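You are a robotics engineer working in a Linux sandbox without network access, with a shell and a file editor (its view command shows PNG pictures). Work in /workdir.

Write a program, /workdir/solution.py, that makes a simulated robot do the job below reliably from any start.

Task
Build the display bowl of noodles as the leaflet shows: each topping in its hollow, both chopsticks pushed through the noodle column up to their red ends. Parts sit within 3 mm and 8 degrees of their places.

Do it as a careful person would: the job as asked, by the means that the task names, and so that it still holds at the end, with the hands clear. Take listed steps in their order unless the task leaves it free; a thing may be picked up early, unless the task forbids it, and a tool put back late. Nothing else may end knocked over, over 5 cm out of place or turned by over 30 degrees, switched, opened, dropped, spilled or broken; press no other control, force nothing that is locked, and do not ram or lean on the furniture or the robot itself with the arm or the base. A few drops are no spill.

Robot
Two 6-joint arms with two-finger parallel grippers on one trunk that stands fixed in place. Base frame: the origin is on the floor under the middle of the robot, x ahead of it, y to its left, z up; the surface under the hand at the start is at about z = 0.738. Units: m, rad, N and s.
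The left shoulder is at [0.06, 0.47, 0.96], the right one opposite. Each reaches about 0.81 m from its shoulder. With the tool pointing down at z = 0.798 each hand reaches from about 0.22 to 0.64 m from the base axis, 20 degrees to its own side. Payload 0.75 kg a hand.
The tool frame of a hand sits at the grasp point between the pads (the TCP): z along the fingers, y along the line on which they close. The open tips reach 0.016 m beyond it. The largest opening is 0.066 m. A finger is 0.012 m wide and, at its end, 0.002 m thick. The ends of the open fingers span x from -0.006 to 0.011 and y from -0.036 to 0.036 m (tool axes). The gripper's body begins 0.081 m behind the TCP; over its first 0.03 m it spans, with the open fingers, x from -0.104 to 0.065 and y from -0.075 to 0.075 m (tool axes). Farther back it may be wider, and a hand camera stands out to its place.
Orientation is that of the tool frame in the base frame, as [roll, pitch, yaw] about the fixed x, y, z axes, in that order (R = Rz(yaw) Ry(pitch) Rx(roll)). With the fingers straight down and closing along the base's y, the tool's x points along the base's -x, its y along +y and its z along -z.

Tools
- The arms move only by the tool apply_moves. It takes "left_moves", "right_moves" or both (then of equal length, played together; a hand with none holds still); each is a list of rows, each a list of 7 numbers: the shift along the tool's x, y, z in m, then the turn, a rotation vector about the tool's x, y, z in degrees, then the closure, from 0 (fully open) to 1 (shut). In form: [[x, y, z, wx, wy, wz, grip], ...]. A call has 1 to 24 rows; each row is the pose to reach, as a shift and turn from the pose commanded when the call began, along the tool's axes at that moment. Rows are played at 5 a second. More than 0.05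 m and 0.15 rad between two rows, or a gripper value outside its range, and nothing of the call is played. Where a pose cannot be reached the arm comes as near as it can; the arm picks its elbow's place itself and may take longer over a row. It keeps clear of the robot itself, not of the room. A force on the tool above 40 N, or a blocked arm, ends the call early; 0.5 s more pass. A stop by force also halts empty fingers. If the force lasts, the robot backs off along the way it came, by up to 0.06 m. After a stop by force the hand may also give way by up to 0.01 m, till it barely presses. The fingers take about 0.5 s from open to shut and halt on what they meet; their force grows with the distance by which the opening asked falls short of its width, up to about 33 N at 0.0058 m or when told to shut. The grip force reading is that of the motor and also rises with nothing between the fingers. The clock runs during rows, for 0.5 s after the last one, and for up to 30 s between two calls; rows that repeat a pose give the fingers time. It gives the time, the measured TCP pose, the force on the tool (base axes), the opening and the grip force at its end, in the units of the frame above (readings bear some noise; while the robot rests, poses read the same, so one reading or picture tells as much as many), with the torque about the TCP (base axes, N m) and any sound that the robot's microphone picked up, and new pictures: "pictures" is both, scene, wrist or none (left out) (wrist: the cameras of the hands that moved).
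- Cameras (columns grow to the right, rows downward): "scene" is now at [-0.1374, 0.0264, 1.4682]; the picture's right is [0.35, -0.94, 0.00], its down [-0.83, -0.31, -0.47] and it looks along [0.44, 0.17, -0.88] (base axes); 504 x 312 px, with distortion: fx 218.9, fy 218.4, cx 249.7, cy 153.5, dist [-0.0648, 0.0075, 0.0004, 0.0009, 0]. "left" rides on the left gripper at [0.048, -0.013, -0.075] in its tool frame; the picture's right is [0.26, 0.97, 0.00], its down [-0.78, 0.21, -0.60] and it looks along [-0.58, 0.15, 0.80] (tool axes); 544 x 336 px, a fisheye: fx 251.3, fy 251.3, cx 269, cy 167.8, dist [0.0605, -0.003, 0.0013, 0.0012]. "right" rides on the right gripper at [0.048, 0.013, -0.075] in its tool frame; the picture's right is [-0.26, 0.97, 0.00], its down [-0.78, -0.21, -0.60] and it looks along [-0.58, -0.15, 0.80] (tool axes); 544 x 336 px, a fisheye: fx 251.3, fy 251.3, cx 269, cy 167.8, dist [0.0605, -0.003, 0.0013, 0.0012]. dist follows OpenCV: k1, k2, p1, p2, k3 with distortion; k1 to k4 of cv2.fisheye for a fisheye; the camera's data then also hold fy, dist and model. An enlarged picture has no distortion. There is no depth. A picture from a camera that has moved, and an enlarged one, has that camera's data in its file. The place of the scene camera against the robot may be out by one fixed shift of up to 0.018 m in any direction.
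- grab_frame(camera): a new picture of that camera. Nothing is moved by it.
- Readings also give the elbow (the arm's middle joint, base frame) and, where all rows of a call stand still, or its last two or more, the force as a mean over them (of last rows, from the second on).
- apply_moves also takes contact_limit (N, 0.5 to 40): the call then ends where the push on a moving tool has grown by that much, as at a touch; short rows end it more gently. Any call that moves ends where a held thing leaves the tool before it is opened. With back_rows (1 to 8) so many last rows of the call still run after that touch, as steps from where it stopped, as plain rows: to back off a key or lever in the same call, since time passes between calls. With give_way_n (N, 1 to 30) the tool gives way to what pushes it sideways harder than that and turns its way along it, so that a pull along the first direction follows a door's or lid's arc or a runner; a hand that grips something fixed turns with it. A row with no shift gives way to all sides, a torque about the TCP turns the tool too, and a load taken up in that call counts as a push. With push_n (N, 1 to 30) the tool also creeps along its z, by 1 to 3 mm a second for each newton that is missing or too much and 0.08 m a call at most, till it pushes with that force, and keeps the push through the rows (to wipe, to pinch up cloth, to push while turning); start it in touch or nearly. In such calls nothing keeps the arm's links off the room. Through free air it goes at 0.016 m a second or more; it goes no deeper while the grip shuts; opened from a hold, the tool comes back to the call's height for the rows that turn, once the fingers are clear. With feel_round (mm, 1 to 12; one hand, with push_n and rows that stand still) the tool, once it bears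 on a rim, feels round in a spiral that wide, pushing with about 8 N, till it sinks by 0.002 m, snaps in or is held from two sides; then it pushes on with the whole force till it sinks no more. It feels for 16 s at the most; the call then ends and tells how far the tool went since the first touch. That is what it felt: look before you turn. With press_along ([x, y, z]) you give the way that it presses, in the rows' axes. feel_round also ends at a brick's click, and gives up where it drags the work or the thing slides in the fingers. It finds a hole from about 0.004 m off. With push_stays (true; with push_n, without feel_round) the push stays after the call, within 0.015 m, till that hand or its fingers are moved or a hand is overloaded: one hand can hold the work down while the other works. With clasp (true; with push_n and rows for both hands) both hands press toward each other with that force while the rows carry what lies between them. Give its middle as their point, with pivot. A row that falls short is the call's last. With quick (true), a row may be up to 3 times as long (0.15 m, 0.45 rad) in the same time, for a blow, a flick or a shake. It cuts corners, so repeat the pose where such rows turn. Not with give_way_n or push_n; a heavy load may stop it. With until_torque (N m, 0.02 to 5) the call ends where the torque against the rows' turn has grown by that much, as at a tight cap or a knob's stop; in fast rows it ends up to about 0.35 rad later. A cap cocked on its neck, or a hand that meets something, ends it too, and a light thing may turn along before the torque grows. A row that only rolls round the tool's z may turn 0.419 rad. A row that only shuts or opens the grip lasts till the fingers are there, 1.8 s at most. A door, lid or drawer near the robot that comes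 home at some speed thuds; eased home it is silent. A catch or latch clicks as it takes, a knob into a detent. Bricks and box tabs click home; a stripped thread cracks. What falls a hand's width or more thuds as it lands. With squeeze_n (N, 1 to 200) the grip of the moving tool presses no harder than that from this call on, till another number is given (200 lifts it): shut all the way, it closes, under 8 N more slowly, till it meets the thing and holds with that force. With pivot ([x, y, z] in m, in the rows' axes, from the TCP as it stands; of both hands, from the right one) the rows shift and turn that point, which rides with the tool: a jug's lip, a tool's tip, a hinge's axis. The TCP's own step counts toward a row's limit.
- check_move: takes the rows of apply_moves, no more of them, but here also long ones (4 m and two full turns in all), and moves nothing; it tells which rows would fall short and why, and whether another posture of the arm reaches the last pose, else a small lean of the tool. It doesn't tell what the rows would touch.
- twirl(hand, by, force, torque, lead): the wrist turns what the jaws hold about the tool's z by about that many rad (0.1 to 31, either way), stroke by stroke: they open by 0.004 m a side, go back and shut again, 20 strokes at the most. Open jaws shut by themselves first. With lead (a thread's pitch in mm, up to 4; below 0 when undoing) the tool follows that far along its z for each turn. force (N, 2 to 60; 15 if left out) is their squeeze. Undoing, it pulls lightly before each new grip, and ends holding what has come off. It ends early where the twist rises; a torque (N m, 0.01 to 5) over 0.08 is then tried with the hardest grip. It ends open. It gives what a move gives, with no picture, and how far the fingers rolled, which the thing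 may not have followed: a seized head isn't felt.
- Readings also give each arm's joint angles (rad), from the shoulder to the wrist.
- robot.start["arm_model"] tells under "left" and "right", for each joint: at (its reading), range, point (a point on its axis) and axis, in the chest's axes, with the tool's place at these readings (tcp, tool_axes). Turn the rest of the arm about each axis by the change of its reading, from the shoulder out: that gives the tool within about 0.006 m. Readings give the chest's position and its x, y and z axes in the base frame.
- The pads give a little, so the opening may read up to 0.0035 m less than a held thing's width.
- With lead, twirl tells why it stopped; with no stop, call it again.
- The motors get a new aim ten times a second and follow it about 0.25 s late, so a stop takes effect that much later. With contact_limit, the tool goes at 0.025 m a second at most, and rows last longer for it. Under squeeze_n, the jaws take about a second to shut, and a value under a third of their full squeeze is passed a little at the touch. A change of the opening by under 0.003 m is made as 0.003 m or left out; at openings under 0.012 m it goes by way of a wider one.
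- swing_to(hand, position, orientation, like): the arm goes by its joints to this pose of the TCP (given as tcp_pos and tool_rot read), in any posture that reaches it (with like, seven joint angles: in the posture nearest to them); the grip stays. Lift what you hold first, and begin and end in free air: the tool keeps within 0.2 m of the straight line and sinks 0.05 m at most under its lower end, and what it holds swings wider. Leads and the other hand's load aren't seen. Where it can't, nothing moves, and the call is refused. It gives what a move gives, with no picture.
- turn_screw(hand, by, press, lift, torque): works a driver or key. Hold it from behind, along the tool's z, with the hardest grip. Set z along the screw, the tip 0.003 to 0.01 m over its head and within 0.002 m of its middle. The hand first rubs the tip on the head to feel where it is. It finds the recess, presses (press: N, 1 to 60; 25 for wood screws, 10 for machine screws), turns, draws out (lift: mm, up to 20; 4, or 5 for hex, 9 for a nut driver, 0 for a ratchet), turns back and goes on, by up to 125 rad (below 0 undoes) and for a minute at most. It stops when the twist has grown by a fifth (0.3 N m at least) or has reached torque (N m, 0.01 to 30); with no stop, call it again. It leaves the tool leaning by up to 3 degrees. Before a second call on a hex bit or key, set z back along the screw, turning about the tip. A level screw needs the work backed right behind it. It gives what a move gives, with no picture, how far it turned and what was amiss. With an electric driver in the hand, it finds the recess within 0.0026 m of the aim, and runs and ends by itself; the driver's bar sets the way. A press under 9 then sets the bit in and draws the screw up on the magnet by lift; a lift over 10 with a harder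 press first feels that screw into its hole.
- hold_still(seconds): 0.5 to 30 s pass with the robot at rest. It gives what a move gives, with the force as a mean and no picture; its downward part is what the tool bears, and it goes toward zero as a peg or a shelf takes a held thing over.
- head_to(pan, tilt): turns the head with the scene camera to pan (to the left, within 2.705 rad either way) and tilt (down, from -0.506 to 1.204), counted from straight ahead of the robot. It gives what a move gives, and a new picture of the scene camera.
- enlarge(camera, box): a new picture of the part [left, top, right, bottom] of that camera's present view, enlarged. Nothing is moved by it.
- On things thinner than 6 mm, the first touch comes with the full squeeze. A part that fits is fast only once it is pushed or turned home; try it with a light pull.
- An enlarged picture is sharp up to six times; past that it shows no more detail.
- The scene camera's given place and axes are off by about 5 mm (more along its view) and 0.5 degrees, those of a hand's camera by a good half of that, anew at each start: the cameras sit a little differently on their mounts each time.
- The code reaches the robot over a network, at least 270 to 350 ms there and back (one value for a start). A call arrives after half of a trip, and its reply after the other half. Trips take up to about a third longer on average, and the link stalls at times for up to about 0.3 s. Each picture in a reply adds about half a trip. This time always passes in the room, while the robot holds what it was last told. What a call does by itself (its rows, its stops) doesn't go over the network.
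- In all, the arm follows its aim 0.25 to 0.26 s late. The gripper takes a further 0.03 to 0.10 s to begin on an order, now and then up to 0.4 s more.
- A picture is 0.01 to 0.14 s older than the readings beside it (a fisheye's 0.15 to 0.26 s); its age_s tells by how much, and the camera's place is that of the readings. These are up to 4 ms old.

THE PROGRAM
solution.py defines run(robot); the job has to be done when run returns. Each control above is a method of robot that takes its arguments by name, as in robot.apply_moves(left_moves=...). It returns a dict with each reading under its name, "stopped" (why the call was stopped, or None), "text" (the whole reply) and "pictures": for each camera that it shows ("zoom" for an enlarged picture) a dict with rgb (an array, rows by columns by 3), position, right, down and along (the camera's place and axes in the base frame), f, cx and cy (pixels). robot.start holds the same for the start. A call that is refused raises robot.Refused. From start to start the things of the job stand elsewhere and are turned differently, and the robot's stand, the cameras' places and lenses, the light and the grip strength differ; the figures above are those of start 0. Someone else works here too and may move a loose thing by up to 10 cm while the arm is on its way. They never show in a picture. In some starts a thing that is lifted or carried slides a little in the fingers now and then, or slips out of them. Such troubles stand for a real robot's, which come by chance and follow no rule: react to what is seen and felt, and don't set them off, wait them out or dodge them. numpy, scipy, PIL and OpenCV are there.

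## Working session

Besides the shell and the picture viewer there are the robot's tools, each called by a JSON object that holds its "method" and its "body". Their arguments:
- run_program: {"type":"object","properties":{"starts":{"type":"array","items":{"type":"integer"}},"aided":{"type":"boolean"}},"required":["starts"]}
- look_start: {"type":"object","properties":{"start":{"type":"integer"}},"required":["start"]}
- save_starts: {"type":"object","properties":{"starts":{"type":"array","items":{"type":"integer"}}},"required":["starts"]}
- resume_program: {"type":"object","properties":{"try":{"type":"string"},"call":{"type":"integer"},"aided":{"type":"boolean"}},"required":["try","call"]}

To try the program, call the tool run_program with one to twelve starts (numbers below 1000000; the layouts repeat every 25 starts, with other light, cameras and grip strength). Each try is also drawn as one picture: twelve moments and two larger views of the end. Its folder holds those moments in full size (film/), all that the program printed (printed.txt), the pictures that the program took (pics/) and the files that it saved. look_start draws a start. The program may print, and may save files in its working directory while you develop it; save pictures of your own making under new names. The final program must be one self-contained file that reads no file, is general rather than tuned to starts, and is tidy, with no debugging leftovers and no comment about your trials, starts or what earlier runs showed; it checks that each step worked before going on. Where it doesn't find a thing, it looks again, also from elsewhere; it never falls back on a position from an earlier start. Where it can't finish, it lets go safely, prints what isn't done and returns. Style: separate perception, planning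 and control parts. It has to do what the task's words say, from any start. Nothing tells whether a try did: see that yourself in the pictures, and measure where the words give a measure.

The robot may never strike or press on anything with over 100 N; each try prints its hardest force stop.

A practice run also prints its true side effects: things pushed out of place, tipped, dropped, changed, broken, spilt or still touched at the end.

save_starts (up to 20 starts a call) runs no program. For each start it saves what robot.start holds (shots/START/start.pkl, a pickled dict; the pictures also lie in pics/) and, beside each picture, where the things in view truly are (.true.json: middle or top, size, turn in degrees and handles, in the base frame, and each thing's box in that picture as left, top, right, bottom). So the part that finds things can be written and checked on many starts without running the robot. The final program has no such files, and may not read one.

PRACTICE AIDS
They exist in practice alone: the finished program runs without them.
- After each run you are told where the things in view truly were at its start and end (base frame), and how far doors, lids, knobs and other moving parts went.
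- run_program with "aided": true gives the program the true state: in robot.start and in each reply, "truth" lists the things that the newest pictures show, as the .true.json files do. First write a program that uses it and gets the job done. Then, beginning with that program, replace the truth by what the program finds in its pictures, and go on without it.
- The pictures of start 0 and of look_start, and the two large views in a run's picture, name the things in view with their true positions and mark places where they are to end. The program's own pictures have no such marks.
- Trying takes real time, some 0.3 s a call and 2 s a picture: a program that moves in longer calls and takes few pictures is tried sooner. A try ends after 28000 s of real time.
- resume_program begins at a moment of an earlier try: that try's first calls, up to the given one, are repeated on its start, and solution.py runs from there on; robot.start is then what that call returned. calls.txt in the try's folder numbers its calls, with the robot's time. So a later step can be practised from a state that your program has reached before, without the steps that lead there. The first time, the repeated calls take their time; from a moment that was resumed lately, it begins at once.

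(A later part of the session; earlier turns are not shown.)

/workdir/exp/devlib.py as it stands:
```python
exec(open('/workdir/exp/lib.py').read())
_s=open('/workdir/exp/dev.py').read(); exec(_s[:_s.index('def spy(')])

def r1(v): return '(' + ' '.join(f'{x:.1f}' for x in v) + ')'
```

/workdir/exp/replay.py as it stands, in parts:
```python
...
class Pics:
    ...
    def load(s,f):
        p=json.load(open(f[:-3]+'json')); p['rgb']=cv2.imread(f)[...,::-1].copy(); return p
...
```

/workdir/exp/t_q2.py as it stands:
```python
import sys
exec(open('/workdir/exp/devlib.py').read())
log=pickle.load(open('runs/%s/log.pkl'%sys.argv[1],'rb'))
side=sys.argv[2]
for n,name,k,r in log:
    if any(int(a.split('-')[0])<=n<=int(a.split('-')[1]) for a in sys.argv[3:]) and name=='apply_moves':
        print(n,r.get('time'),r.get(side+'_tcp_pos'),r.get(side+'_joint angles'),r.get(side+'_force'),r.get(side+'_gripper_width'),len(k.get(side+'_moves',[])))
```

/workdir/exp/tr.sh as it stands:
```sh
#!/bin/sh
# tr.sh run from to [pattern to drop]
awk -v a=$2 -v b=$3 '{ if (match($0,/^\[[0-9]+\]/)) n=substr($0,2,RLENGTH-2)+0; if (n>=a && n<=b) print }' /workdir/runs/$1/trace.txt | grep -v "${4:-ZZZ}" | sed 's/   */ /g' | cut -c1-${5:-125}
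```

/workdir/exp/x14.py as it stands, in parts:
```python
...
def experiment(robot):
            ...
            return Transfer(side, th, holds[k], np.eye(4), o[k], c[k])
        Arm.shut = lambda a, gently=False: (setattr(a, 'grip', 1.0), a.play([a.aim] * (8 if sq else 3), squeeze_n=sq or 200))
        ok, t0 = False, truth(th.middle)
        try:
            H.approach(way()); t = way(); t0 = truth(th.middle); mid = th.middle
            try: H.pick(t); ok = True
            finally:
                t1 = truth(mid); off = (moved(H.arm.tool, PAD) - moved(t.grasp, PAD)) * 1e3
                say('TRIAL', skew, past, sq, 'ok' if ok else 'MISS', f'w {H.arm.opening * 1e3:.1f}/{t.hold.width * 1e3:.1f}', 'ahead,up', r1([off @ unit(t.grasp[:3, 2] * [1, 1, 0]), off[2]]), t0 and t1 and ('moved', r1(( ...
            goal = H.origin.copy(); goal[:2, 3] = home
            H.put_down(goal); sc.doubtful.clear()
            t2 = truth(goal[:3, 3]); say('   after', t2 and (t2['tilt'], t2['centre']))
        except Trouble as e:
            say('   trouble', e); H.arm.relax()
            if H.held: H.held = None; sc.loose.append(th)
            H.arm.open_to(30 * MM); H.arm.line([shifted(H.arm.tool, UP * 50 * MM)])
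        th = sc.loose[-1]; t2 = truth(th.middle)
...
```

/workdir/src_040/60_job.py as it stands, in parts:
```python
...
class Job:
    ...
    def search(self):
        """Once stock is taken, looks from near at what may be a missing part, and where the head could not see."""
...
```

{"method": "run_program", "body": {"starts": [1,4,9,23], "aided": true}}

```text
start 1: the program ran to its end; ended at 523 s after 312 calls; force stops 0; side effects: none; picture: runs/041_start1/film.png
truly, at the start (base frame, m): red display bowl middle [0.474, 0.094, 0.782], turned -179.0 degrees; plastic pork slice middle [0.268, 0.077, 0.748], turned 160.0 degrees; plastic pork slice middle [0.27, 0.56, 0.748], turned 20.0 degrees; plastic pork slice middle [0.271, 0.412, 0.748], turned -145.0 degrees; plastic egg half middle [0.36, 0.441, 0.749], turned 75.0 degrees; plastic egg half middle [0.455, 0.489, 0.749], turned -137.0 degrees; plastic fish cake middle [0.335, 0.564, 0.748], turned 8.0 degrees; plastic fish cake middle [0.42, 0.387, 0.748], turned 103.0 degrees; plastic mushroom middle [0.736, 0.345, 0.75], turned -138.0 degrees; plastic sweetcorn heap middle [0.619, -0.171, 0.748], turned 50.0 degrees; plastic butter cube middle [0.374, -0.089, 0.748], turned 133.0 degrees; plastic spring onion heap middle [0.535, -0.311, 0.748], turned 73.0 degrees; plastic bamboo shoot middle [0.434, -0.424, 0.748], turned -158.0 degrees; plastic bamboo shoot middle [0.34, -0.391, 0.748], turned -53.0 degrees; plastic seaweed sheet middle [0.531, 0.296, 0.778], turned -101.0 degrees; plastic seaweed sheet middle [0.547, 0.375, 0.778], turned -101.0 degrees
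truly, at the end (base frame, m): red display bowl middle [0.474, 0.094, 0.782], turned -179.0 degrees; plastic pork slice middle [0.268, 0.077, 0.748], turned 160.0 degrees; plastic pork slice middle [0.27, 0.56, 0.748], turned 20.0 degrees; plastic pork slice middle [0.271, 0.412, 0.748], turned -145.0 degrees; plastic egg half middle [0.36, 0.441, 0.749], turned 75.0 degrees; plastic egg half middle [0.455, 0.489, 0.749], turned -137.0 degrees; plastic fish cake middle [0.335, 0.564, 0.748], turned 8.0 degrees; plastic fish cake middle [0.42, 0.387, 0.748], turned 103.0 degrees; plastic mushroom middle [0.736, 0.345, 0.75], turned -138.0 degrees; plastic sweetcorn heap middle [0.619, -0.171, 0.748], turned 50.0 degrees; plastic butter cube middle [0.362, -0.192, 0.748], turned -107.0 degrees; plastic spring onion heap middle [0.535, -0.311, 0.748], turned 73.0 degrees; plastic bamboo shoot middle [0.434, -0.424, 0.748], turned -158.0 degrees; plastic bamboo shoot middle [0.34, -0.391, 0.748], turned -53.0 degrees; plastic seaweed sheet middle [0.531, 0.296, 0.778], turned -101.0 degrees; plastic seaweed sheet middle [0.547, 0.375, 0.778], turned -101.0 degrees
 calls 312 t 523.3 real 700

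start 4: the program ran to its end; ended at 516 s after 314 calls; force stops 0; side effects: none; picture: runs/041_start4/film.png
truly, at the start (base frame, m): red display bowl middle [0.487, 0.05, 0.788], turned -87.0 degrees; plastic pork slice middle [0.355, 0.487, 0.754], turned 11.0 degrees; plastic pork slice middle [0.688, 0.379, 0.754], turned -116.0 degrees; plastic pork slice middle [0.35, 0.393, 0.754], turned 15.0 degrees; plastic egg half middle [0.634, 0.297, 0.755], turned -11.0 degrees; plastic egg half middle [0.288, 0.184, 0.755], turned 159.0 degrees; plastic fish cake middle [0.669, -0.116, 0.754], turned 42.0 degrees; plastic fish cake middle [0.432, 0.349, 0.754], turned -87.0 degrees; plastic mushroom middle [0.372, 0.225, 0.756], turned 136.0 degrees; plastic sweetcorn heap middle [0.606, -0.187, 0.754], turned 29.0 degrees; plastic butter cube middle [0.416, -0.444, 0.754], turned -114.0 degrees; plastic spring onion heap middle [0.341, -0.272, 0.754], turned 118.0 degrees; plastic bamboo shoot middle [0.284, -0.263, 0.754], turned 84.0 degrees; plastic bamboo shoot middle [0.341, -0.355, 0.754], turned 113.0 degrees; plastic seaweed sheet middle [0.547, 0.324, 0.784], turned -85.0 degrees; plastic seaweed sheet middle [0.54, 0.404, 0.784], turned -85.0 degrees
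truly, at the end (base frame, m): red display bowl middle [0.487, 0.05, 0.788], turned -87.0 degrees; plastic pork slice middle [0.355, 0.487, 0.754], turned 11.0 degrees; plastic pork slice middle [0.688, 0.379, 0.754], turned -116.0 degrees; plastic pork slice middle [0.35, 0.393, 0.754], turned 15.0 degrees; plastic egg half middle [0.634, 0.297, 0.755], turned -11.0 degrees; plastic egg half middle [0.288, 0.184, 0.755], turned 159.0 degrees; plastic fish cake middle [0.669, -0.116, 0.754], turned 42.0 degrees; plastic fish cake middle [0.432, 0.349, 0.754], turned -87.0 degrees; plastic mushroom middle [0.372, 0.225, 0.756], turned 136.0 degrees; plastic sweetcorn heap middle [0.606, -0.187, 0.754], turned 29.0 degrees; plastic butter cube middle [0.432, -0.436, 0.754], turned -144.0 degrees; plastic spring onion heap middle [0.341, -0.272, 0.754], turned 118.0 degrees; plastic bamboo shoot middle [0.284, -0.263, 0.754], turned 84.0 degrees; plastic bamboo shoot middle [0.341, -0.355, 0.754], turned 113.0 degrees; plastic seaweed sheet middle [0.547, 0.324, 0.784], turned -85.0 degrees; plastic seaweed sheet middle [0.54, 0.404, 0.784], turned -85.0 degrees
 calls 314 t 515.7 real 663

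start 9: the program ran to its end; ended at 505 s after 305 calls; force stops 0; side effects: none; picture: runs/041_start9/film.png
truly, at the start (base frame, m): red display bowl middle [0.505, -0.008, 0.79], turned 174.0 degrees; plastic pork slice middle [0.334, 0.259, 0.755], turned 77.0 degrees; plastic pork slice middle [0.368, 0.182, 0.755], turned 85.0 degrees; plastic pork slice middle [0.468, 0.418, 0.755], turned 87.0 degrees; plastic egg half middle [0.716, 0.305, 0.756], turned -24.0 degrees; plastic egg half middle [0.357, 0.425, 0.756], turned -135.0 degrees; plastic fish cake middle [0.629, 0.332, 0.755], turned -177.0 degrees; plastic fish cake middle [0.38, 0.34, 0.755], turned 141.0 degrees; plastic mushroom middle [0.277, 0.335, 0.758], turned -126.0 degrees; plastic sweetcorn heap middle [0.509, -0.486, 0.755], turned -59.0 degrees; plastic butter cube middle [0.278, 0.028, 0.755], turned 22.0 degrees; plastic spring onion heap middle [0.295, -0.204, 0.755], turned -67.0 degrees; plastic bamboo shoot middle [0.405, -0.338, 0.756], turned 56.0 degrees; plastic bamboo shoot middle [0.698, -0.211, 0.756], turned -38.0 degrees; plastic seaweed sheet middle [0.494, 0.204, 0.785], turned -78.0 degrees; plastic seaweed sheet middle [0.478, 0.282, 0.785], turned -78.0 degrees
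truly, at the end (base frame, m): red display bowl middle [0.505, -0.008, 0.79], turned 174.0 degrees; plastic pork slice middle [0.334, 0.259, 0.755], turned 77.0 degrees; plastic pork slice middle [0.368, 0.182, 0.755], turned 85.0 degrees; plastic pork slice middle [0.468, 0.418, 0.755], turned 87.0 degrees; plastic egg half middle [0.716, 0.305, 0.756], turned -24.0 degrees; plastic egg half middle [0.357, 0.425, 0.756], turned -135.0 degrees; plastic fish cake middle [0.629, 0.332, 0.755], turned -177.0 degrees; plastic fish cake middle [0.38, 0.34, 0.755], turned 141.0 degrees; plastic mushroom middle [0.277, 0.335, 0.758], turned -126.0 degrees; plastic sweetcorn heap middle [0.509, -0.486, 0.755], turned -59.0 degrees; plastic butter cube middle [0.423, 0.495, 0.755], turned -95.0 degrees; plastic spring onion heap middle [0.295, -0.204, 0.755], turned -67.0 degrees; plastic bamboo shoot middle [0.405, -0.338, 0.756], turned 56.0 degrees; plastic bamboo shoot middle [0.698, -0.211, 0.756], turned -38.0 degrees; plastic seaweed sheet middle [0.494, 0.204, 0.785], turned -78.0 degrees; plastic seaweed sheet middle [0.478, 0.282, 0.785], turned -78.0 degrees
 calls 305 t 505.1 real 648

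start 23: the program ran to its end; ended at 489 s after 311 calls; force stops 0; side effects: model lift on the floor; picture: runs/041_start23/film.png
truly, at the start (base frame, m): red display bowl middle [0.52, 0.186, 0.785], turned -85.0 degrees; plastic pork slice middle [0.429, 0.499, 0.751], turned -27.0 degrees; plastic pork slice middle [0.597, 0.68, 0.751], turned 27.0 degrees; plastic pork slice middle [0.303, 0.564, 0.751], turned 165.0 degrees; plastic egg half middle [0.33, 0.377, 0.752], turned 147.0 degrees; plastic egg half middle [0.716, 0.424, 0.752], turned 69.0 degrees; plastic fish cake middle [0.541, 0.408, 0.751], turned -93.0 degrees; plastic fish cake middle [0.368, 0.589, 0.751], turned 173.0 degrees; plastic mushroom middle [0.33, 0.283, 0.753], turned -156.0 degrees; plastic sweetcorn heap middle [0.504, -0.006, 0.75], turned 79.0 degrees; plastic butter cube middle [0.415, -0.027, 0.75], turned -176.0 degrees; plastic spring onion heap middle [0.459, -0.082, 0.75], turned 45.0 degrees; plastic bamboo shoot middle [0.457, -0.153, 0.751], turned -135.0 degrees; plastic bamboo shoot middle [0.508, -0.28, 0.751], turned 31.0 degrees; plastic seaweed sheet middle [0.611, 0.455, 0.78], turned -75.0 degrees; plastic seaweed sheet middle [0.59, 0.532, 0.78], turned -75.0 degrees
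truly, at the end (base frame, m): red display bowl middle [0.52, 0.186, 0.785], turned -85.0 degrees; plastic pork slice middle [0.429, 0.499, 0.751], turned -27.0 degrees; plastic pork slice middle [0.597, 0.68, 0.751], turned 27.0 degrees; plastic pork slice middle [0.303, 0.564, 0.751], turned 165.0 degrees; plastic egg half middle [0.33, 0.377, 0.752], turned 147.0 degrees; plastic egg half middle [0.716, 0.424, 0.752], turned 69.0 degrees; plastic fish cake middle [0.541, 0.408, 0.751], turned -93.0 degrees; plastic fish cake middle [0.368, 0.589, 0.751], turned 173.0 degrees; plastic mushroom middle [0.33, 0.283, 0.753], turned -156.0 degrees; plastic sweetcorn heap middle [0.504, -0.006, 0.75], turned 79.0 degrees; plastic butter cube middle [0.411, -0.239, 0.75], turned 109.0 degrees; plastic spring onion heap middle [0.459, -0.082, 0.75], turned 45.0 degrees; plastic bamboo shoot middle [0.457, -0.153, 0.751], turned -135.0 degrees; plastic bamboo shoot middle [0.508, -0.28, 0.751], turned 31.0 degrees; plastic seaweed sheet middle [0.611, 0.455, 0.78], turned -75.0 degrees; plastic seaweed sheet middle [0.59, 0.532, 0.78], turned -75.0 degrees
 calls 311 t 489.0 real 638
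```

```bash
cd /workdir; cat runs/041_start*/trace.txt | grep TRIAL | sed 's/^\[[0-9]*\] TRIAL //; s/ahead,up//; s/(.moved.,//' | sort -k2,2nr -k3,3n -k1,1n | tr -d "'" | paste - - | column -t -s$'\t' | cut -c1-170; cat runs/041_start*/trace.txt | grep -E "after|trouble" | sed 's/^\[[0-9]*\] *//; s/, \[.*//' | sort | uniq -c; python3 - <<'E'
import pickle
log=pickle.load(open('/workdir/runs/041_start23/log.pkl','rb'))
for n,name,k,r in log:
    ks=[a for a in r if not a.startswith(('left_','right_','chest','head','time','truth','text','stopped'))]
    if ks or r.get('stopped'): print(n,name,{a:r[a] for a in ks},r.get('stopped'))
E
```

```text
     64 after (0
      1 trouble right hand out of reach, approached as far as the arm can
     15 trouble the fingers did not get the butter cube
5 grab_frame {'taken': ''} None
6 enlarge {'5.99 times; it has an f, cx and cy of its own': ''} None
7 enlarge {'6.44 times; it has an f, cx and cy of its own': ''} None
8 apply_moves {"left joints allow a turn about the tool's z of": [2.618, -3.316]} None
9 grab_frame {'taken': ''} None
10 enlarge {'3.62 times; it has an f, cx and cy of its own': ''} None
11 enlarge {'3.90 times; it has an f, cx and cy of its own': ''} None
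12 enlarge {'3.91 times; it has an f, cx and cy of its own': ''} None
13 enlarge {'3.65 times; it has an f, cx and cy of its own': ''} None
14 enlarge {'3.57 times; it has an f, cx and cy of its own': ''} None
15 enlarge {'3.74 times; it has an f, cx and cy of its own': ''} None
16 enlarge {'3.71 times; it has an f, cx and cy of its own': ''} None
17 enlarge {'3.56 times; it has an f, cx and cy of its own': ''} None
18 apply_moves {"right joints allow a turn about the tool's z of": [3.142, -2.793]} None
19 apply_moves {"right joints allow a turn about the tool's z of": [2.967, -3.142]} None
20 enlarge {'1.19 times; it has an f, cx and cy of its own': ''} None
21 enlarge {'3.15 times; it has an f, cx and cy of its own': ''} None
22 apply_moves {"right joints allow a turn about the tool's z of": [4.538, -1.396]} None
23 enlarge {'2.76 times; it has an f, cx and cy of its own': ''} None
24 apply_moves {"right joints allow a turn about the tool's z of": [3.142, -2.793]} None
25 enlarge {'2.80 times; it has an f, cx and cy of its own': ''} None
26 apply_moves {"right joints allow a turn about the tool's z of": [3.142, -2.793]} None
27 enlarge {'2.77 times; it has an f, cx and cy of its own': ''} None
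28 apply_moves {"right joints allow a turn about the tool's z of": [3.142, -2.793]} None
29 apply_moves {"right joints allow a turn about the tool's z of": [3.316, -2.618]} None
30 grab_frame {'taken': ''} None
31 enlarge {'4.81 times; it has an f, cx and cy of its own': ''} None
32 apply_moves {"right joints allow a turn about the tool's z of": [3.316, -2.618]} None
33 apply_moves {"right joints allow a turn about the tool's z of": [4.189, -1.745]} None
34 apply_moves {"right joints allow a turn about the tool's z of": [5.236, -0.698]} None
35 enlarge {'4.09 times; it has an f, cx and cy of its own': ''} None
36 apply_moves {"right joints allow a turn about the tool's z of": [5.236, -0.698]} None
37 apply_moves {"right joints allow a turn about the tool's z of": [5.236, -0.698]} None
38 apply_moves {"right joints allow a turn about the tool's z of": [5.236, -0.698]} None
39 apply_moves {"right joints allow a turn about the tool's z of": [5.236, -0.698]} None
40 apply_moves {"right joints allow a turn about the tool's z of": [5.236, -0.698]} None
41 apply_moves {"right joints allow a turn about the tool's z of": [5.236, -0.698]} None
42 apply_moves {"right joints allow a turn about the tool's z of": [5.236, -0.698]} None
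43 apply_moves {"right joints allow a turn about the tool's z of": [5.236, -0.698]} None
44 apply_moves {"right joints allow a turn about the tool's z of": [5.236, -0.698]} None
45 apply_moves {"right joints allow a turn about the tool's z of": [5.236, -0.698]} None
46 apply_moves {"right joints allow a turn about the tool's z of": [4.189, -1.745]} None
47 enlarge {'5.32 times; it has an f, cx and cy of its own': ''} None
48 apply_moves {"right joints allow a turn about the tool's z of": [4.189, -1.745]} None
49 apply_moves {"right joints allow a turn about the tool's z of": [4.189, -1.745]} None
50 apply_moves {"right joints allow a turn about the tool's z of": [4.189, -1.745]} None
51 apply_moves {"right joints allow a turn about the tool's z of": [4.189, -1.745]} None
52 apply_moves {"right joints allow a turn about the tool's z of": [4.189, -1.745]} None
53 apply_moves {"right joints allow a turn about the tool's z of": [4.189, -1.745]} None
54 apply_moves {"right joints allow a turn about the tool's z of": [3.491, -2.618]} None
55 enlarge {'4.04 times; it has an f, cx and cy of its own': ''} None
56 apply_moves {"right joints allow a turn about the tool's z of": [3.491, -2.618]} None
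57 apply_moves {"right joints allow a turn about the tool's z of": [3.491, -2.618]} None
58 apply_moves {"right joints allow a turn about the tool's z of": [3.491, -2.618]} None
59 apply_moves {"right joints allow a turn about the tool's z of": [3.316, -2.618]} None
60 apply_moves {"right joints allow a turn about the tool's z of": [3.316, -2.618], 'heard': 'thud, thud'} None
61 apply_moves {"right joints allow a turn about the tool's z of": [3.316, -2.618]} None
62 apply_moves {"right joints allow a turn about the tool's z of": [3.316, -2.618]} None
63 apply_moves {"right joints allow a turn about the tool's z of": [3.316, -2.618]} None
64 apply_moves {"right joints allow a turn about the tool's z of": [3.316, -2.618]} None
65 apply_moves {"right joints allow a turn about the tool's z of": [3.316, -2.618]} None
66 apply_moves {"right joints allow a turn about the tool's z of": [3.316, -2.618]} None
67 apply_moves {"right joints allow a turn about the tool's z of": [3.316, -2.618]} None
68 apply_moves {"right joints allow a turn about the tool's z of": [5.236, -0.698]} None
69 enlarge {'3.27 times; it has an f, cx and cy of its own': ''} None
70 apply_moves {"right joints allow a turn about the tool's z of": [5.411, -0.698]} None
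71 apply_moves {"right joints allow a turn about the tool's z of": [5.411, -0.698]} None
72 apply_moves {"right joints allow a turn about the tool's z of": [5.411, -0.524]} None
73 apply_moves {"right joints allow a turn about the tool's z of": [5.411, -0.524]} None
74 apply_moves {"right joints allow a turn about the tool's z of": [5.411, -0.524]} None
75 apply_moves {"right joints allow a turn about the tool's z of": [5.411, -0.698]} None
76 apply_moves {"right joints allow a turn about the tool's z of": [5.411, -0.698]} None
77 apply_moves {"right joints allow a turn about the tool's z of": [5.411, -0.698]} None
78 apply_moves {"right joints allow a turn about the tool's z of": [5.411, -0.524]} None
79 apply_moves {"right joints allow a turn about the tool's z of": [5.411, -0.524]} None
80 apply_moves {"right joints allow a turn about the tool's z of": [5.411, -0.524]} None
81 apply_moves {"right joints allow a turn about the tool's z of": [5.236, -0.698]} None
82 apply_moves {"right joints allow a turn about the tool's z of": [5.236, -0.698]} None
83 apply_moves {"right joints allow a turn about the tool's z of": [5.411, -0.698]} None
84 enlarge {'3.35 times; it has an f, cx and cy of its own': ''} None
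85 apply_moves {"right joints allow a turn about the tool's z of": [5.411, -0.524]} None
86 apply_moves {"right joints allow a turn about the tool's z of": [5.411, -0.524]} None
87 apply_moves {"right joints allow a turn about the tool's z of": [5.411, -0.524]} None
88 apply_moves {"right joints allow a turn about the tool's z of": [5.411, -0.524]} None
89 apply_moves {"right joints allow a turn about the tool's z of": [5.411, -0.524]} None
90 apply_moves {"right joints allow a turn about the tool's z of": [5.236, -0.698]} None
91 apply_moves {"right joints allow a turn about the tool's z of": [5.236, -0.698]} None
92 apply_moves {"right joints allow a turn about the tool's z of": [5.411, -0.524]} None
93 enlarge {'3.22 times; it has an f, cx and cy of its own': ''} None
94 apply_moves {"right joints allow a turn about the tool's z of": [5.411, -0.524]} None
95 apply_moves {"right joints allow a turn about the tool's z of": [5.411, -0.524]} None
96 apply_moves {"right joints allow a turn about the tool's z of": [5.411, -0.524]} None
97 apply_moves {"right joints allow a turn about the tool's z of": [5.411, -0.524]} None
98 apply_moves {"right joints allow a turn about the tool's z of": [5.411, -0.524]} None
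99 apply_moves {"right joints allow a turn about the tool's z of": [5.411, -0.524]} None
100 apply_moves {"right joints allow a turn about the tool's z of": [5.411, -0.524]} None
101 apply_moves {"right joints allow a turn about the tool's z of": [5.411, -0.698]} None
102 apply_moves {"right joints allow a turn about the tool's z of": [5.411, -0.698]} None
103 apply_moves {"right joints allow a turn about the tool's z of": [5.236, -0.698]} None
104 enlarge {'3.06 times; it has an f, cx and cy of its own': ''} None
105 apply_moves {"right joints allow a turn about the tool's z of": [5.236, -0.698]} None
106 apply_moves {"right joints allow a turn about the tool's z of": [5.411, -0.698]} None
107 apply_moves {"right joints allow a turn about the tool's z of": [5.411, -0.524]} None
108 apply_moves {"right joints allow a turn about the tool's z of": [5.411, -0.524]} None
109 apply_moves {"right joints allow a turn about the tool's z of": [5.411, -0.524]} None
110 apply_moves {"right joints allow a turn about the tool's z of": [5.411, -0.698]} None
111 apply_moves {"right joints allow a turn about the tool's z of": [5.411, -0.698]} None
112 apply_moves {"right joints allow a turn about the tool's z of": [5.411, -0.524]} None
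113 apply_moves {"right joints allow a turn about the tool's z of": [5.411, -0.524]} None
114 apply_moves {"right joints allow a turn about the tool's z of": [5.411, -0.524]} None
115 apply_moves {"right joints allow a turn about the tool's z of": [5.236, -0.698]} None
116 apply_moves {"right joints allow a turn about the tool's z of": [5.236, -0.698]} None
117 apply_moves {"right joints allow a turn about the tool's z of": [5.411, -0.698]} None
118 enlarge {'2.91 times; it has an f, cx and cy of its own': ''} None
119 apply_moves {"right joints allow a turn about the tool's z of": [5.411, -0.524]} None
120 apply_moves {"right joints allow a turn about the tool's z of": [5.585, -0.524]} None
121 apply_moves {"right joints allow a turn about the tool's z of": [5.585, -0.524]} None
122 apply_moves {"right joints allow a turn about the tool's z of": [5.585, -0.524]} None
123 apply_moves {"right joints allow a turn about the tool's z of": [5.411, -0.524]} None
124 apply_moves {"right joints allow a turn about the tool's z of": [5.411, -0.524]} None
125 apply_moves {"right joints allow a turn about the tool's z of": [5.411, -0.524]} None
126 apply_moves {"right joints allow a turn about the tool's z of": [5.585, -0.349]} None
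127 apply_moves {"right joints allow a turn about the tool's z of": [5.585, -0.524]} None
128 apply_moves {"right joints allow a turn about the tool's z of": [5.585, -0.524]} None
129 apply_moves {"right joints allow a turn about the tool's z of": [5.411, -0.524]} None
130 apply_moves {"right joints allow a turn about the tool's z of": [5.411, -0.524]} None
131 apply_moves {"right joints allow a turn about the tool's z of": [5.411, -0.524]} None
132 enlarge {'3.05 times; it has an f, cx and cy of its own': ''} None
133 apply_moves {"right joints allow a turn about the tool's z of": [5.585, -0.349]} None
134 apply_moves {"right joints allow a turn about the tool's z of": [5.585, -0.349]} None
135 apply_moves {"right joints allow a turn about the tool's z of": [5.585, -0.349]} None
136 apply_moves {"right joints allow a turn about the tool's z of": [5.585, -0.349]} None
137 apply_moves {"right joints allow a turn about the tool's z of": [5.585, -0.349]} None
138 apply_moves {"right joints allow a turn about the tool's z of": [5.585, -0.349]} None
139 apply_moves {"right joints allow a turn about the tool's z of": [5.585, -0.349]} None
140 apply_moves {"right joints allow a turn about the tool's z of": [5.76, -0.349]} None
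141 apply_moves {"right joints allow a turn about the tool's z of": [5.76, -0.349]} None
142 apply_moves {"right joints allow a turn about the tool's z of": [5.76, -0.349]} None
143 apply_moves {"right joints allow a turn about the tool's z of": [5.585, -0.524]} None
144 apply_moves {"right joints allow a turn about the tool's z of": [5.585, -0.524]} None
145 apply_moves {"right joints allow a turn about the tool's z of": [5.411, -0.524]} None
146 enlarge {'2.94 times; it has an f, cx and cy of its own': ''} None
147 apply_moves {"right joints allow a turn about the tool's z of": [5.585, -0.349]} None
148 apply_moves {"right joints allow a turn about the tool's z of": [5.76, -0.349]} None
149 apply_moves {"right joints allow a turn about the tool's z of": [5.76, -0.349]} None
150 apply_moves {"right joints allow a turn about the tool's z of": [5.585, -0.349]} None
151 apply_moves {"right joints allow a turn about the tool's z of": [5.76, -0.349]} None
152 apply_moves {"right joints allow a turn about the tool's z of": [5.76, -0.349]} None
153 apply_moves {"right joints allow a turn about the tool's z of": [5.76, -0.349]} None
154 apply_moves {"right joints allow a turn about the tool's z of": [5.585, -0.524]} None
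155 apply_moves {"right joints allow a turn about the tool's z of": [5.585, -0.524]} None
156 apply_moves {"right joints allow a turn about the tool's z of": [5.411, -0.524]} None
157 enlarge {'3.14 times; it has an f, cx and cy of its own': ''} None
158 apply_moves {"right joints allow a turn about the tool's z of": [5.585, -0.349]} None
159 apply_moves {"right joints allow a turn about the tool's z of": [5.76, -0.349]} None
160 apply_moves {"right joints allow a turn about the tool's z of": [5.76, -0.349]} None
161 apply_moves {"right joints allow a turn about the tool's z of": [5.585, -0.349]} None
162 apply_moves {"right joints allow a turn about the tool's z of": [5.585, -0.349]} None
163 apply_moves {"right joints allow a turn about the tool's z of": [5.585, -0.349]} None
164 apply_moves {"right joints allow a turn about the tool's z of": [5.585, -0.349]} None
165 apply_moves {"right joints allow a turn about the tool's z of": [5.76, -0.349]} None
166 apply_moves {"right joints allow a turn about the tool's z of": [5.76, -0.349]} None
167 apply_moves {"right joints allow a turn about the tool's z of": [5.76, -0.349]} None
168 apply_moves {"right joints allow a turn about the tool's z of": [5.585, -0.524]} None
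169 apply_moves {"right joints allow a turn about the tool's z of": [5.585, -0.524]} None
170 apply_moves {"right joints allow a turn about the tool's z of": [5.411, -0.698]} None
171 enlarge {'3.05 times; it has an f, cx and cy of its own': ''} None
172 apply_moves {"right joints allow a turn about the tool's z of": [5.585, -0.524]} None
173 apply_moves {"right joints allow a turn about the tool's z of": [5.585, -0.349]} None
174 apply_moves {"right joints allow a turn about the tool's z of": [5.585, -0.524]} None
175 apply_moves {"right joints allow a turn about the tool's z of": [5.585, -0.524]} None
176 apply_moves {"right joints allow a turn about the tool's z of": [5.585, -0.524]} None
177 apply_moves {"right joints allow a turn about the tool's z of": [5.585, -0.524]} None
178 apply_moves {"right joints allow a turn about the tool's z of": [5.585, -0.349]} None
179 apply_moves {"right joints allow a turn about the tool's z of": [5.585, -0.349]} None
180 apply_moves {"right joints allow a turn about the tool's z of": [5.585, -0.349]} None
181 apply_moves {"right joints allow a turn about the tool's z of": [5.411, -0.524]} None
182 apply_moves {"right joints allow a turn about the tool's z of": [5.411, -0.524]} None
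183 apply_moves {"right joints allow a turn about the tool's z of": [5.236, -0.698]} None
184 enlarge {'3.39 times; it has an f, cx and cy of its own': ''} None
185 apply_moves {"right joints allow a turn about the tool's z of": [5.411, -0.698]} None
186 apply_moves {"right joints allow a turn about the tool's z of": [5.411, -0.524]} None
187 apply_moves {"right joints allow a turn about the tool's z of": [5.411, -0.524]} None
188 apply_moves {"right joints allow a turn about the tool's z of": [5.411, -0.698]} None
189 apply_moves {"right joints allow a turn about the tool's z of": [5.411, -0.698]} None
190 apply_moves {"right joints allow a turn about the tool's z of": [5.411, -0.698]} None
191 apply_moves {"right joints allow a turn about the tool's z of": [5.411, -0.524]} None
192 apply_moves {"right joints allow a turn about the tool's z of": [5.411, -0.524]} None
193 apply_moves {"right joints allow a turn about the tool's z of": [5.411, -0.524]} None
194 apply_moves {"right joints allow a turn about the tool's z of": [5.236, -0.698]} None
195 apply_moves {"right joints allow a turn about the tool's z of": [5.236, -0.698]} None
196 apply_moves {"right joints allow a turn about the tool's z of": [5.236, -0.698]} None
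197 enlarge {'3.20 times; it has an f, cx and cy of its own': ''} None
198 apply_moves {"right joints allow a turn about the tool's z of": [5.411, -0.698]} None
199 apply_moves {"right joints allow a turn about the tool's z of": [5.411, -0.524]} None
200 apply_moves {"right joints allow a turn about the tool's z of": [5.411, -0.524]} None
201 apply_moves {"right joints allow a turn about the tool's z of": [5.411, -0.524]} None
202 apply_moves {"right joints allow a turn about the tool's z of": [5.411, -0.524]} None
203 apply_moves {"right joints allow a turn about the tool's z of": [5.411, -0.698]} None
204 apply_moves {"right joints allow a turn about the tool's z of": [5.411, -0.524]} None
205 apply_moves {"right joints allow a turn about the tool's z of": [5.411, -0.524]} None
206 apply_moves {"right joints allow a turn about the tool's z of": [5.411, -0.524]} None
207 apply_moves {"right joints allow a turn about the tool's z of": [5.411, -0.524]} None
208 apply_moves {"right joints allow a turn about the tool's z of": [5.411, -0.524]} None
209 apply_moves {"right joints allow a turn about the tool's z of": [5.411, -0.698]} None
210 apply_moves {"right joints allow a turn about the tool's z of": [5.411, -0.698]} None
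211 apply_moves {"right joints allow a turn about the tool's z of": [5.236, -0.698]} None
212 enlarge {'3.30 times; it has an f, cx and cy of its own': ''} None
213 apply_moves {"right joints allow a turn about the tool's z of": [5.411, -0.698]} None
214 apply_moves {"right joints allow a turn about the tool's z of": [5.411, -0.698]} None
215 apply_moves {"right joints allow a turn about the tool's z of": [5.411, -0.698]} None
216 apply_moves {"right joints allow a turn about the tool's z of": [5.411, -0.698]} None
217 apply_moves {"right joints allow a turn about the tool's z of": [5.411, -0.698]} None
218 apply_moves {"right joints allow a turn about the tool's z of": [5.411, -0.698]} None
219 apply_moves {"right joints allow a turn about the tool's z of": [5.411, -0.524]} None
220 apply_moves {"right joints allow a turn about the tool's z of": [5.411, -0.524]} None
221 apply_moves {"right joints allow a turn about the tool's z of": [5.411, -0.524]} None
222 apply_moves {"right joints allow a turn about the tool's z of": [5.236, -0.698]} None
223 apply_moves {"right joints allow a turn about the tool's z of": [5.236, -0.698]} None
224 apply_moves {"right joints allow a turn about the tool's z of": [5.411, -0.524]} None
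225 enlarge {'3.17 times; it has an f, cx and cy of its own': ''} None
226 apply_moves {"right joints allow a turn about the tool's z of": [5.585, -0.349]} None
227 apply_moves {"right joints allow a turn about the tool's z of": [5.585, -0.349]} None
228 apply_moves {"right joints allow a turn about the tool's z of": [5.585, -0.349]} None
229 apply_moves {"right joints allow a turn about the tool's z of": [5.585, -0.349]} None
230 apply_moves {"right joints allow a turn about the tool's z of": [5.585, -0.349]} None
231 apply_moves {"right joints allow a turn about the tool's z of": [5.411, -0.698]} None
232 apply_moves {"right joints allow a turn about the tool's z of": [5.411, -0.698]} None
233 apply_moves {"right joints allow a turn about the tool's z of": [5.236, -0.698]} None
234 enlarge {'3.07 times; it has an f, cx and cy of its own': ''} None
235 apply_moves {"right joints allow a turn about the tool's z of": [5.236, -0.698]} None
236 apply_moves {"right joints allow a turn about the tool's z of": [5.236, -0.698]} None
237 apply_moves {"right joints allow a turn about the tool's z of": [5.236, -0.698]} None
238 apply_moves {"right joints allow a turn about the tool's z of": [5.236, -0.698]} None
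239 apply_moves {"right joints allow a turn about the tool's z of": [5.236, -0.698]} None
240 apply_moves {"right joints allow a turn about the tool's z of": [5.411, -0.698]} None
241 apply_moves {"right joints allow a turn about the tool's z of": [5.411, -0.524]} None
242 apply_moves {"right joints allow a turn about the tool's z of": [5.411, -0.524]} None
243 apply_moves {"right joints allow a turn about the tool's z of": [5.411, -0.524]} None
244 apply_moves {"right joints allow a turn about the tool's z of": [5.236, -0.698]} None
245 apply_moves {"right joints allow a turn about the tool's z of": [5.236, -0.698]} None
246 apply_moves {"right joints allow a turn about the tool's z of": [5.236, -0.698]} None
247 enlarge {'3.03 times; it has an f, cx and cy of its own': ''} None
248 apply_moves {"right joints allow a turn about the tool's z of": [5.411, -0.524]} None
249 apply_moves {"right joints allow a turn about the tool's z of": [5.411, -0.524]} None
250 apply_moves {"right joints allow a turn about the tool's z of": [5.411, -0.524]} None
251 apply_moves {"right joints allow a turn about the tool's z of": [5.411, -0.524]} None
252 apply_moves {"right joints allow a turn about the tool's z of": [5.411, -0.524]} None
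253 apply_moves {"right joints allow a turn about the tool's z of": [5.411, -0.698]} None
254 apply_moves {"right joints allow a turn about the tool's z of": [5.411, -0.698]} None
255 apply_moves {"right joints allow a turn about the tool's z of": [5.411, -0.524]} None
256 apply_moves {"right joints allow a turn about the tool's z of": [5.411, -0.524]} None
257 apply_moves {"right joints allow a turn about the tool's z of": [5.411, -0.524]} None
258 apply_moves {"right joints allow a turn about the tool's z of": [5.411, -0.698]} None
259 apply_moves {"right joints allow a turn about the tool's z of": [5.411, -0.698]} None
260 apply_moves {"right joints allow a turn about the tool's z of": [5.236, -0.698]} None
261 enlarge {'3.26 times; it has an f, cx and cy of its own': ''} None
262 apply_moves {"right joints allow a turn about the tool's z of": [5.236, -0.698]} None
263 apply_moves {"right joints allow a turn about the tool's z of": [5.411, -0.698]} None
264 apply_moves {"right joints allow a turn about the tool's z of": [5.411, -0.698]} None
265 apply_moves {"right joints allow a turn about the tool's z of": [5.411, -0.524]} None
266 apply_moves {"right joints allow a turn about the tool's z of": [5.411, -0.524]} None
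267 apply_moves {"right joints allow a turn about the tool's z of": [5.411, -0.524]} None
268 apply_moves {"right joints allow a turn about the tool's z of": [5.411, -0.524]} None
269 apply_moves {"right joints allow a turn about the tool's z of": [5.411, -0.524]} None
270 apply_moves {"right joints allow a turn about the tool's z of": [5.411, -0.524]} None
271 apply_moves {"right joints allow a turn about the tool's z of": [5.236, -0.698]} None
272 apply_moves {"right joints allow a turn about the tool's z of": [5.236, -0.698]} None
273 apply_moves {"right joints allow a turn about the tool's z of": [5.236, -0.698]} None
274 enlarge {'3.35 times; it has an f, cx and cy of its own': ''} None
275 apply_moves {"right joints allow a turn about the tool's z of": [5.236, -0.698]} None
276 apply_moves {"right joints allow a turn about the tool's z of": [5.411, -0.698]} None
277 apply_moves {"right joints allow a turn about the tool's z of": [5.411, -0.698]} None
278 apply_moves {"right joints allow a turn about the tool's z of": [5.411, -0.698]} None
279 apply_moves {"right joints allow a turn about the tool's z of": [5.411, -0.698]} None
280 apply_moves {"right joints allow a turn about the tool's z of": [5.411, -0.698]} None
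281 apply_moves {"right joints allow a turn about the tool's z of": [5.411, -0.698]} None
282 apply_moves {"right joints allow a turn about the tool's z of": [5.411, -0.524]} None
283 apply_moves {"right joints allow a turn about the tool's z of": [5.411, -0.524]} None
284 apply_moves {"right joints allow a turn about the tool's z of": [5.411, -0.524]} None
285 apply_moves {"right joints allow a turn about the tool's z of": [5.236, -0.698]} None
286 apply_moves {"right joints allow a turn about the tool's z of": [5.236, -0.698]} None
287 apply_moves {"right joints allow a turn about the tool's z of": [5.411, -0.524]} None
288 enlarge {'3.13 times; it has an f, cx and cy of its own': ''} None
289 apply_moves {"right joints allow a turn about the tool's z of": [5.411, -0.524]} None
290 apply_moves {"right joints allow a turn about the tool's z of": [5.411, -0.524]} None
291 apply_moves {"right joints allow a turn about the tool's z of": [5.411, -0.524]} None
292 apply_moves {"right joints allow a turn about the tool's z of": [5.411, -0.524]} None
293 apply_moves {"right joints allow a turn about the tool's z of": [5.411, -0.524]} None
294 apply_moves {"right joints allow a turn about the tool's z of": [5.411, -0.524]} None
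295 apply_moves {"right joints allow a turn about the tool's z of": [5.411, -0.524]} None
296 apply_moves {"right joints allow a turn about the tool's z of": [5.76, -0.175]} None
297 enlarge {'3.02 times; it has an f, cx and cy of its own': ''} None
298 apply_moves {"right joints allow a turn about the tool's z of": [5.76, -0.175]} None
299 apply_moves {"right joints allow a turn about the tool's z of": [5.76, -0.175]} None
300 apply_moves {"right joints allow a turn about the tool's z of": [5.76, -0.175]} None
301 apply_moves {"right joints allow a turn about the tool's z of": [5.76, -0.175]} None
302 apply_moves {"right joints allow a turn about the tool's z of": [5.76, -0.175]} None
303 apply_moves {"right joints allow a turn about the tool's z of": [5.76, -0.175]} None
304 apply_moves {"right joints allow a turn about the tool's z of": [5.76, -0.175]} None
305 apply_moves {"right joints allow a turn about the tool's z of": [5.76, -0.175]} None
306 apply_moves {"right joints allow a turn about the tool's z of": [5.76, -0.175]} None
307 apply_moves {"right joints allow a turn about the tool's z of": [5.76, -0.175]} None
308 apply_moves {"right joints allow a turn about the tool's z of": [5.76, -0.175]} None
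309 apply_moves {"right joints allow a turn about the tool's z of": [5.76, -0.175]} None
310 apply_moves {"right joints allow a turn about the tool's z of": [4.538, -1.396]} None
311 apply_moves {"right joints allow a turn about the tool's z of": [3.316, -2.618]} Nonebash: column: command not found
```

View /workdir/runs/041_start23/film.png

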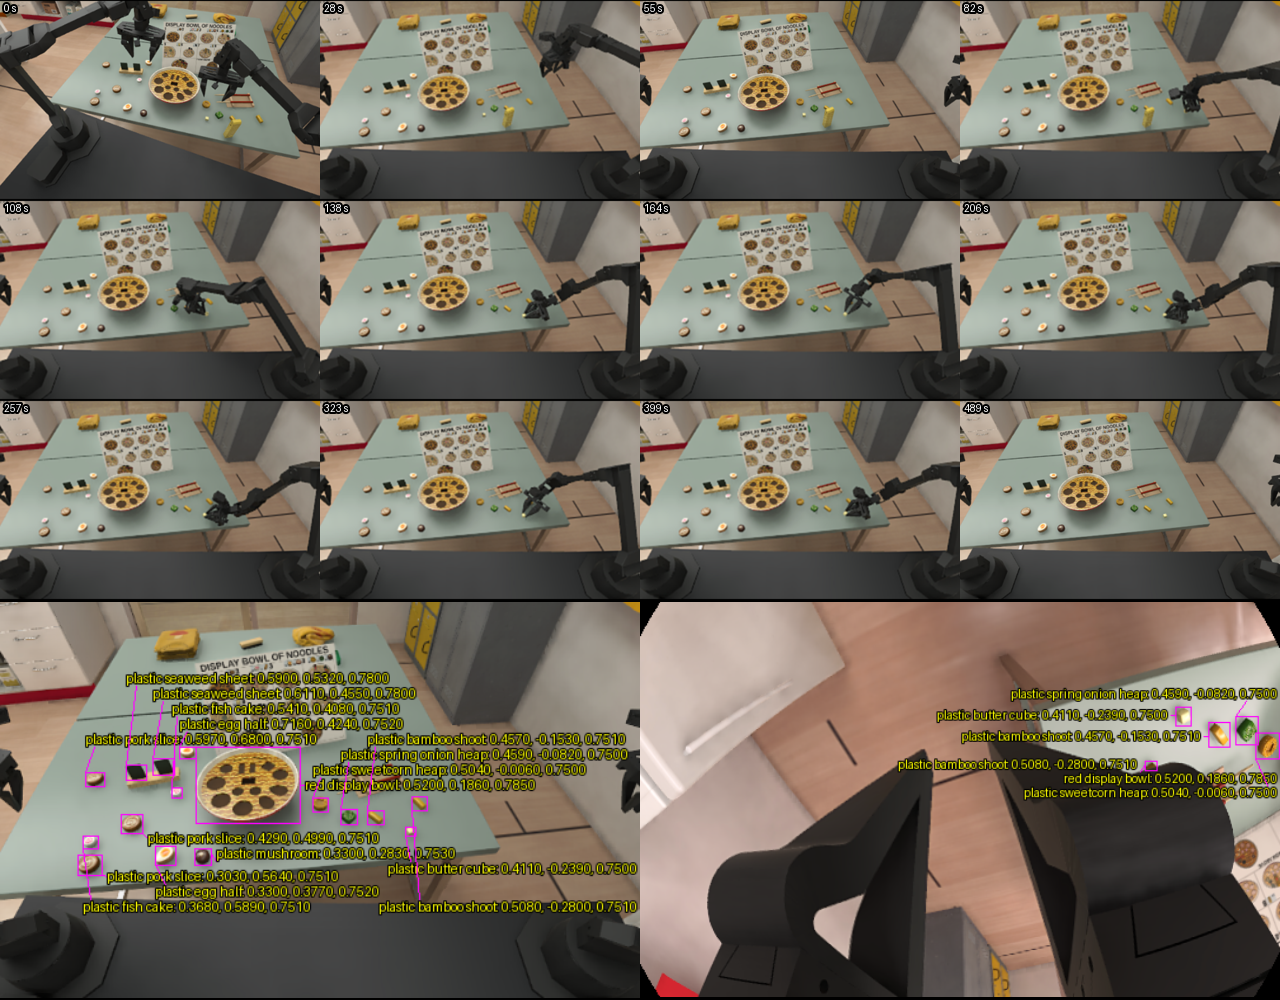

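```bash
cd /workdir; cat runs/041_start*/trace.txt | grep TRIAL | python3 -c "
import sys,re,collections
D=collections.defaultdict(list)
for l in sys.stdin:
    p=l.split(); k=(int(p[3]),int(p[4]),int(p[2]))
    m=re.search(r\"'\((\S+) (\S+) (\S+)\)'\",l); d=(float(m[1])**2+float(m[2])**2)**.5 if m else -1
    a=re.search(r'up \((\S+) (\S+)\)',l)
    D[k].append(f'{p[5][0]} w{p[7].split(chr(47))[0]} a{a[1]} d{d:.0f}')
for k in sorted(D,reverse=True): print('past %d sq %d skew %d:'%k,' | '.join(D[k]))
"; exp/tr.sh 041_start23 30 70; python3 exp/t_q2.py 041_start23 right 53-61
```

```text
past 4 sq 0 skew 4: o w21.1 a-0.1 d0 | o w21.3 a0.0 d0 | o w21.0 a1.3 d0 | o w21.2 a-0.9 d1
past 4 sq 0 skew 3: o w20.6 a0.8 d1 | o w20.9 a-0.1 d1 | o w20.5 a-0.1 d0 | o w20.6 a0.1 d1
past 0 sq 3 skew 4: o w22.2 a-0.7 d2 | o w22.3 a0.6 d2 | o w22.0 a-0.9 d1 | o w22.0 a-0.1 d0
past 0 sq 3 skew 3: o w21.4 a0.8 d0 | o w21.6 a-1.0 d0 | o w21.3 a0.1 d1 | o w21.5 a-1.5 d1
past 0 sq 3 skew 2: o w15.7 a-0.3 d7 | o w19.2 a-0.1 d2 | o w20.0 a0.5 d2 | o w15.7 a-0.5 d5
past 0 sq 0 skew 4: o w21.1 a0.2 d1 | o w21.3 a0.5 d2 | o w21.0 a0.9 d1 | o w21.2 a-0.1 d1
past 0 sq 0 skew 3: o w20.5 a0.5 d1 | o w20.9 a-0.4 d1 | o w20.5 a0.3 d1 | o w20.9 a1.7 d1
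past 0 sq 0 skew 2: o w15.0 a-0.5 d8 | o w15.1 a-0.1 d4 | o w15.0 a0.1 d9 | o w15.1 a-1.6 d1
past -4 sq 3 skew 4: o w21.8 a-0.7 d0 | o w21.8 a0.8 d2 | o w21.7 a-0.4 d1 | o w22.0 a0.5 d1
past -4 sq 3 skew 3: o w15.7 a-1.6 d2 | o w15.7 a0.4 d4 | o w16.8 a-0.9 d3 | o w16.5 a-0.7 d3
past -4 sq 3 skew 2: o w15.8 a-0.9 d1 | o w15.8 a-1.3 d4 | o w15.8 a-0.9 d1 | o w15.9 a-0.4 d3
past -4 sq 0 skew 4: o w20.6 a-0.2 d1 | M w0.0 a-2.3 d12 | o w21.0 a0.7 d4 | o w20.9 a-0.6 d0
past -4 sq 0 skew 3: o w14.9 a-1.3 d0 | o w14.8 a0.1 d4 | o w15.0 a0.1 d4 | o w15.1 a0.1 d2
past -4 sq 0 skew 2: o w15.0 a0.2 d6 | o w15.0 a-0.2 d5 | o w14.7 a-2.2 d6 | o w14.8 a-0.2 d5
past -7 sq 3 skew 4: M w0.0 a1.3 d19 | M w0.0 a1.1 d32 | M w0.0 a-0.2 d22 | M w0.0 a0.1 d24
past -7 sq 3 skew 3: o w17.3 a0.4 d2 | o w16.1 a-0.0 d4 | M w0.0 a0.3 d14 | M w0.0 a-0.6 d36
past -7 sq 3 skew 2: o w16.3 a-0.7 d3 | o w16.8 a-0.5 d0 | o w15.8 a-0.2 d2 | o w15.9 a-0.4 d2
past -7 sq 0 skew 4: M w0.0 a-0.0 d25 | M w0.0 a0.2 d33 | M w0.0 a-0.3 d12 | M w0.0 a-0.8 d11
past -7 sq 0 skew 3: M w0.0 a-0.6 d10 | M w0.0 a0.4 d69 | M w0.0 a-1.0 d24 | M w0.0 a-1.3 d31
past -7 sq 0 skew 2: M w36.6 a0.9 d0 | o w15.3 a0.4 d3 | o w14.7 a0.5 d4 | o w14.8 a1.7 d9
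[31] head bowl [518.52 185. ] -85.7
[31] part butter cube right [ 0.41 -0.03 0.76] [ 0.41 -0.24] {'name': 'plastic butter cube', 'centre': [0.415, -0.027, 0.75],
[31] MOVE butter cube right (410.0 -28.2) [] t=54.6 [337, 299]
[35] standing butter cube 0.93 (1.7 -0.4 1.4 0.0 -0.0 3.2)
[45] picked butter cube w 15.0 cost 5.0 pitch -0 bank 0 None
[45] put down (420.0 -345.0 751.6) tilt 0
[47] held 0.86 (0.4 -0.2 0.3 -0.4 0.4 0.2)
[49] let go (521.6 -137.7 -70.3) [-4.8, -1.5, 15.4]
[55] standing butter cube 0.92 (-1.3 -0.2 1.2 0.1 -0.1 0.2)
[58] picked butter cube w 15.8 cost 3.0 pitch 40 bank 0 None
[58] TRIAL 2 -4 3 ok w 15.8/20.9 ahead,up (-1.3 -1.3) ('moved', '(-1.0 -4.0 1.0)', -18.0, 0)
[58] put down (405.0 -240.0 752.0) tilt 0
[63] let go (416.0 -144.3 -72.9) [-11.1, -10.3, 6.1]
[66] after (0, [0.411, -0.243, 0.75])
[69] standing butter cube 0.86 (-0.7 -1.0 -0.1 -0.1 0.1 -0.7)
53 91.3 [0.4279, -0.3333, 0.8005] [0.382, 0.408, 0.0, 1.946, -0.075, 0.759, -1.189] [-1.2, -0.3, -8.1] 0.037 2
54 93.9 [0.4394, -0.3219, 0.799] [0.588, 0.777, 0.0, 1.438, -0.454, 1.491, -0.454] [-9.8, -6.6, 2.3] 0.037 9
56 96.4 [0.4397, -0.3213, 0.7715] [0.592, 0.843, 0.0, 1.426, -0.463, 1.452, -0.435] [-8.5, -5.8, 4.1] 0.037 5
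57 98.0 [0.4392, -0.3204, 0.7593] [0.592, 0.866, 0.0, 1.424, -0.459, 1.424, -0.428] [-6.6, -3.1, 4.1] 0.037 4
58 102.0 [0.4398, -0.3201, 0.7577] [0.592, 0.869, 0.0, 1.419, -0.457, 1.424, -0.426] [1.0, 0.3, 2.5] 0.0158 8
59 105.1 [0.421, -0.2136, 0.7797] [0.773, 0.984, 0.0, 1.087, -0.354, 1.681, -0.358] [-4.7, -4.0, 3.9] 0.0158 11
60 106.1 [0.4205, -0.2177, 0.773] [0.77, 0.991, 0.0, 1.1, -0.358, 1.669, -0.356] [0.2, 0.9, 4.0] 0.0158 1
61 107.1 [0.4198, -0.2164, 0.7702] [0.77, 0.993, 0.0, 1.103, -0.349, 1.658, -0.351] [-0.6, 0.1, 3.7] 0.0158 1
```

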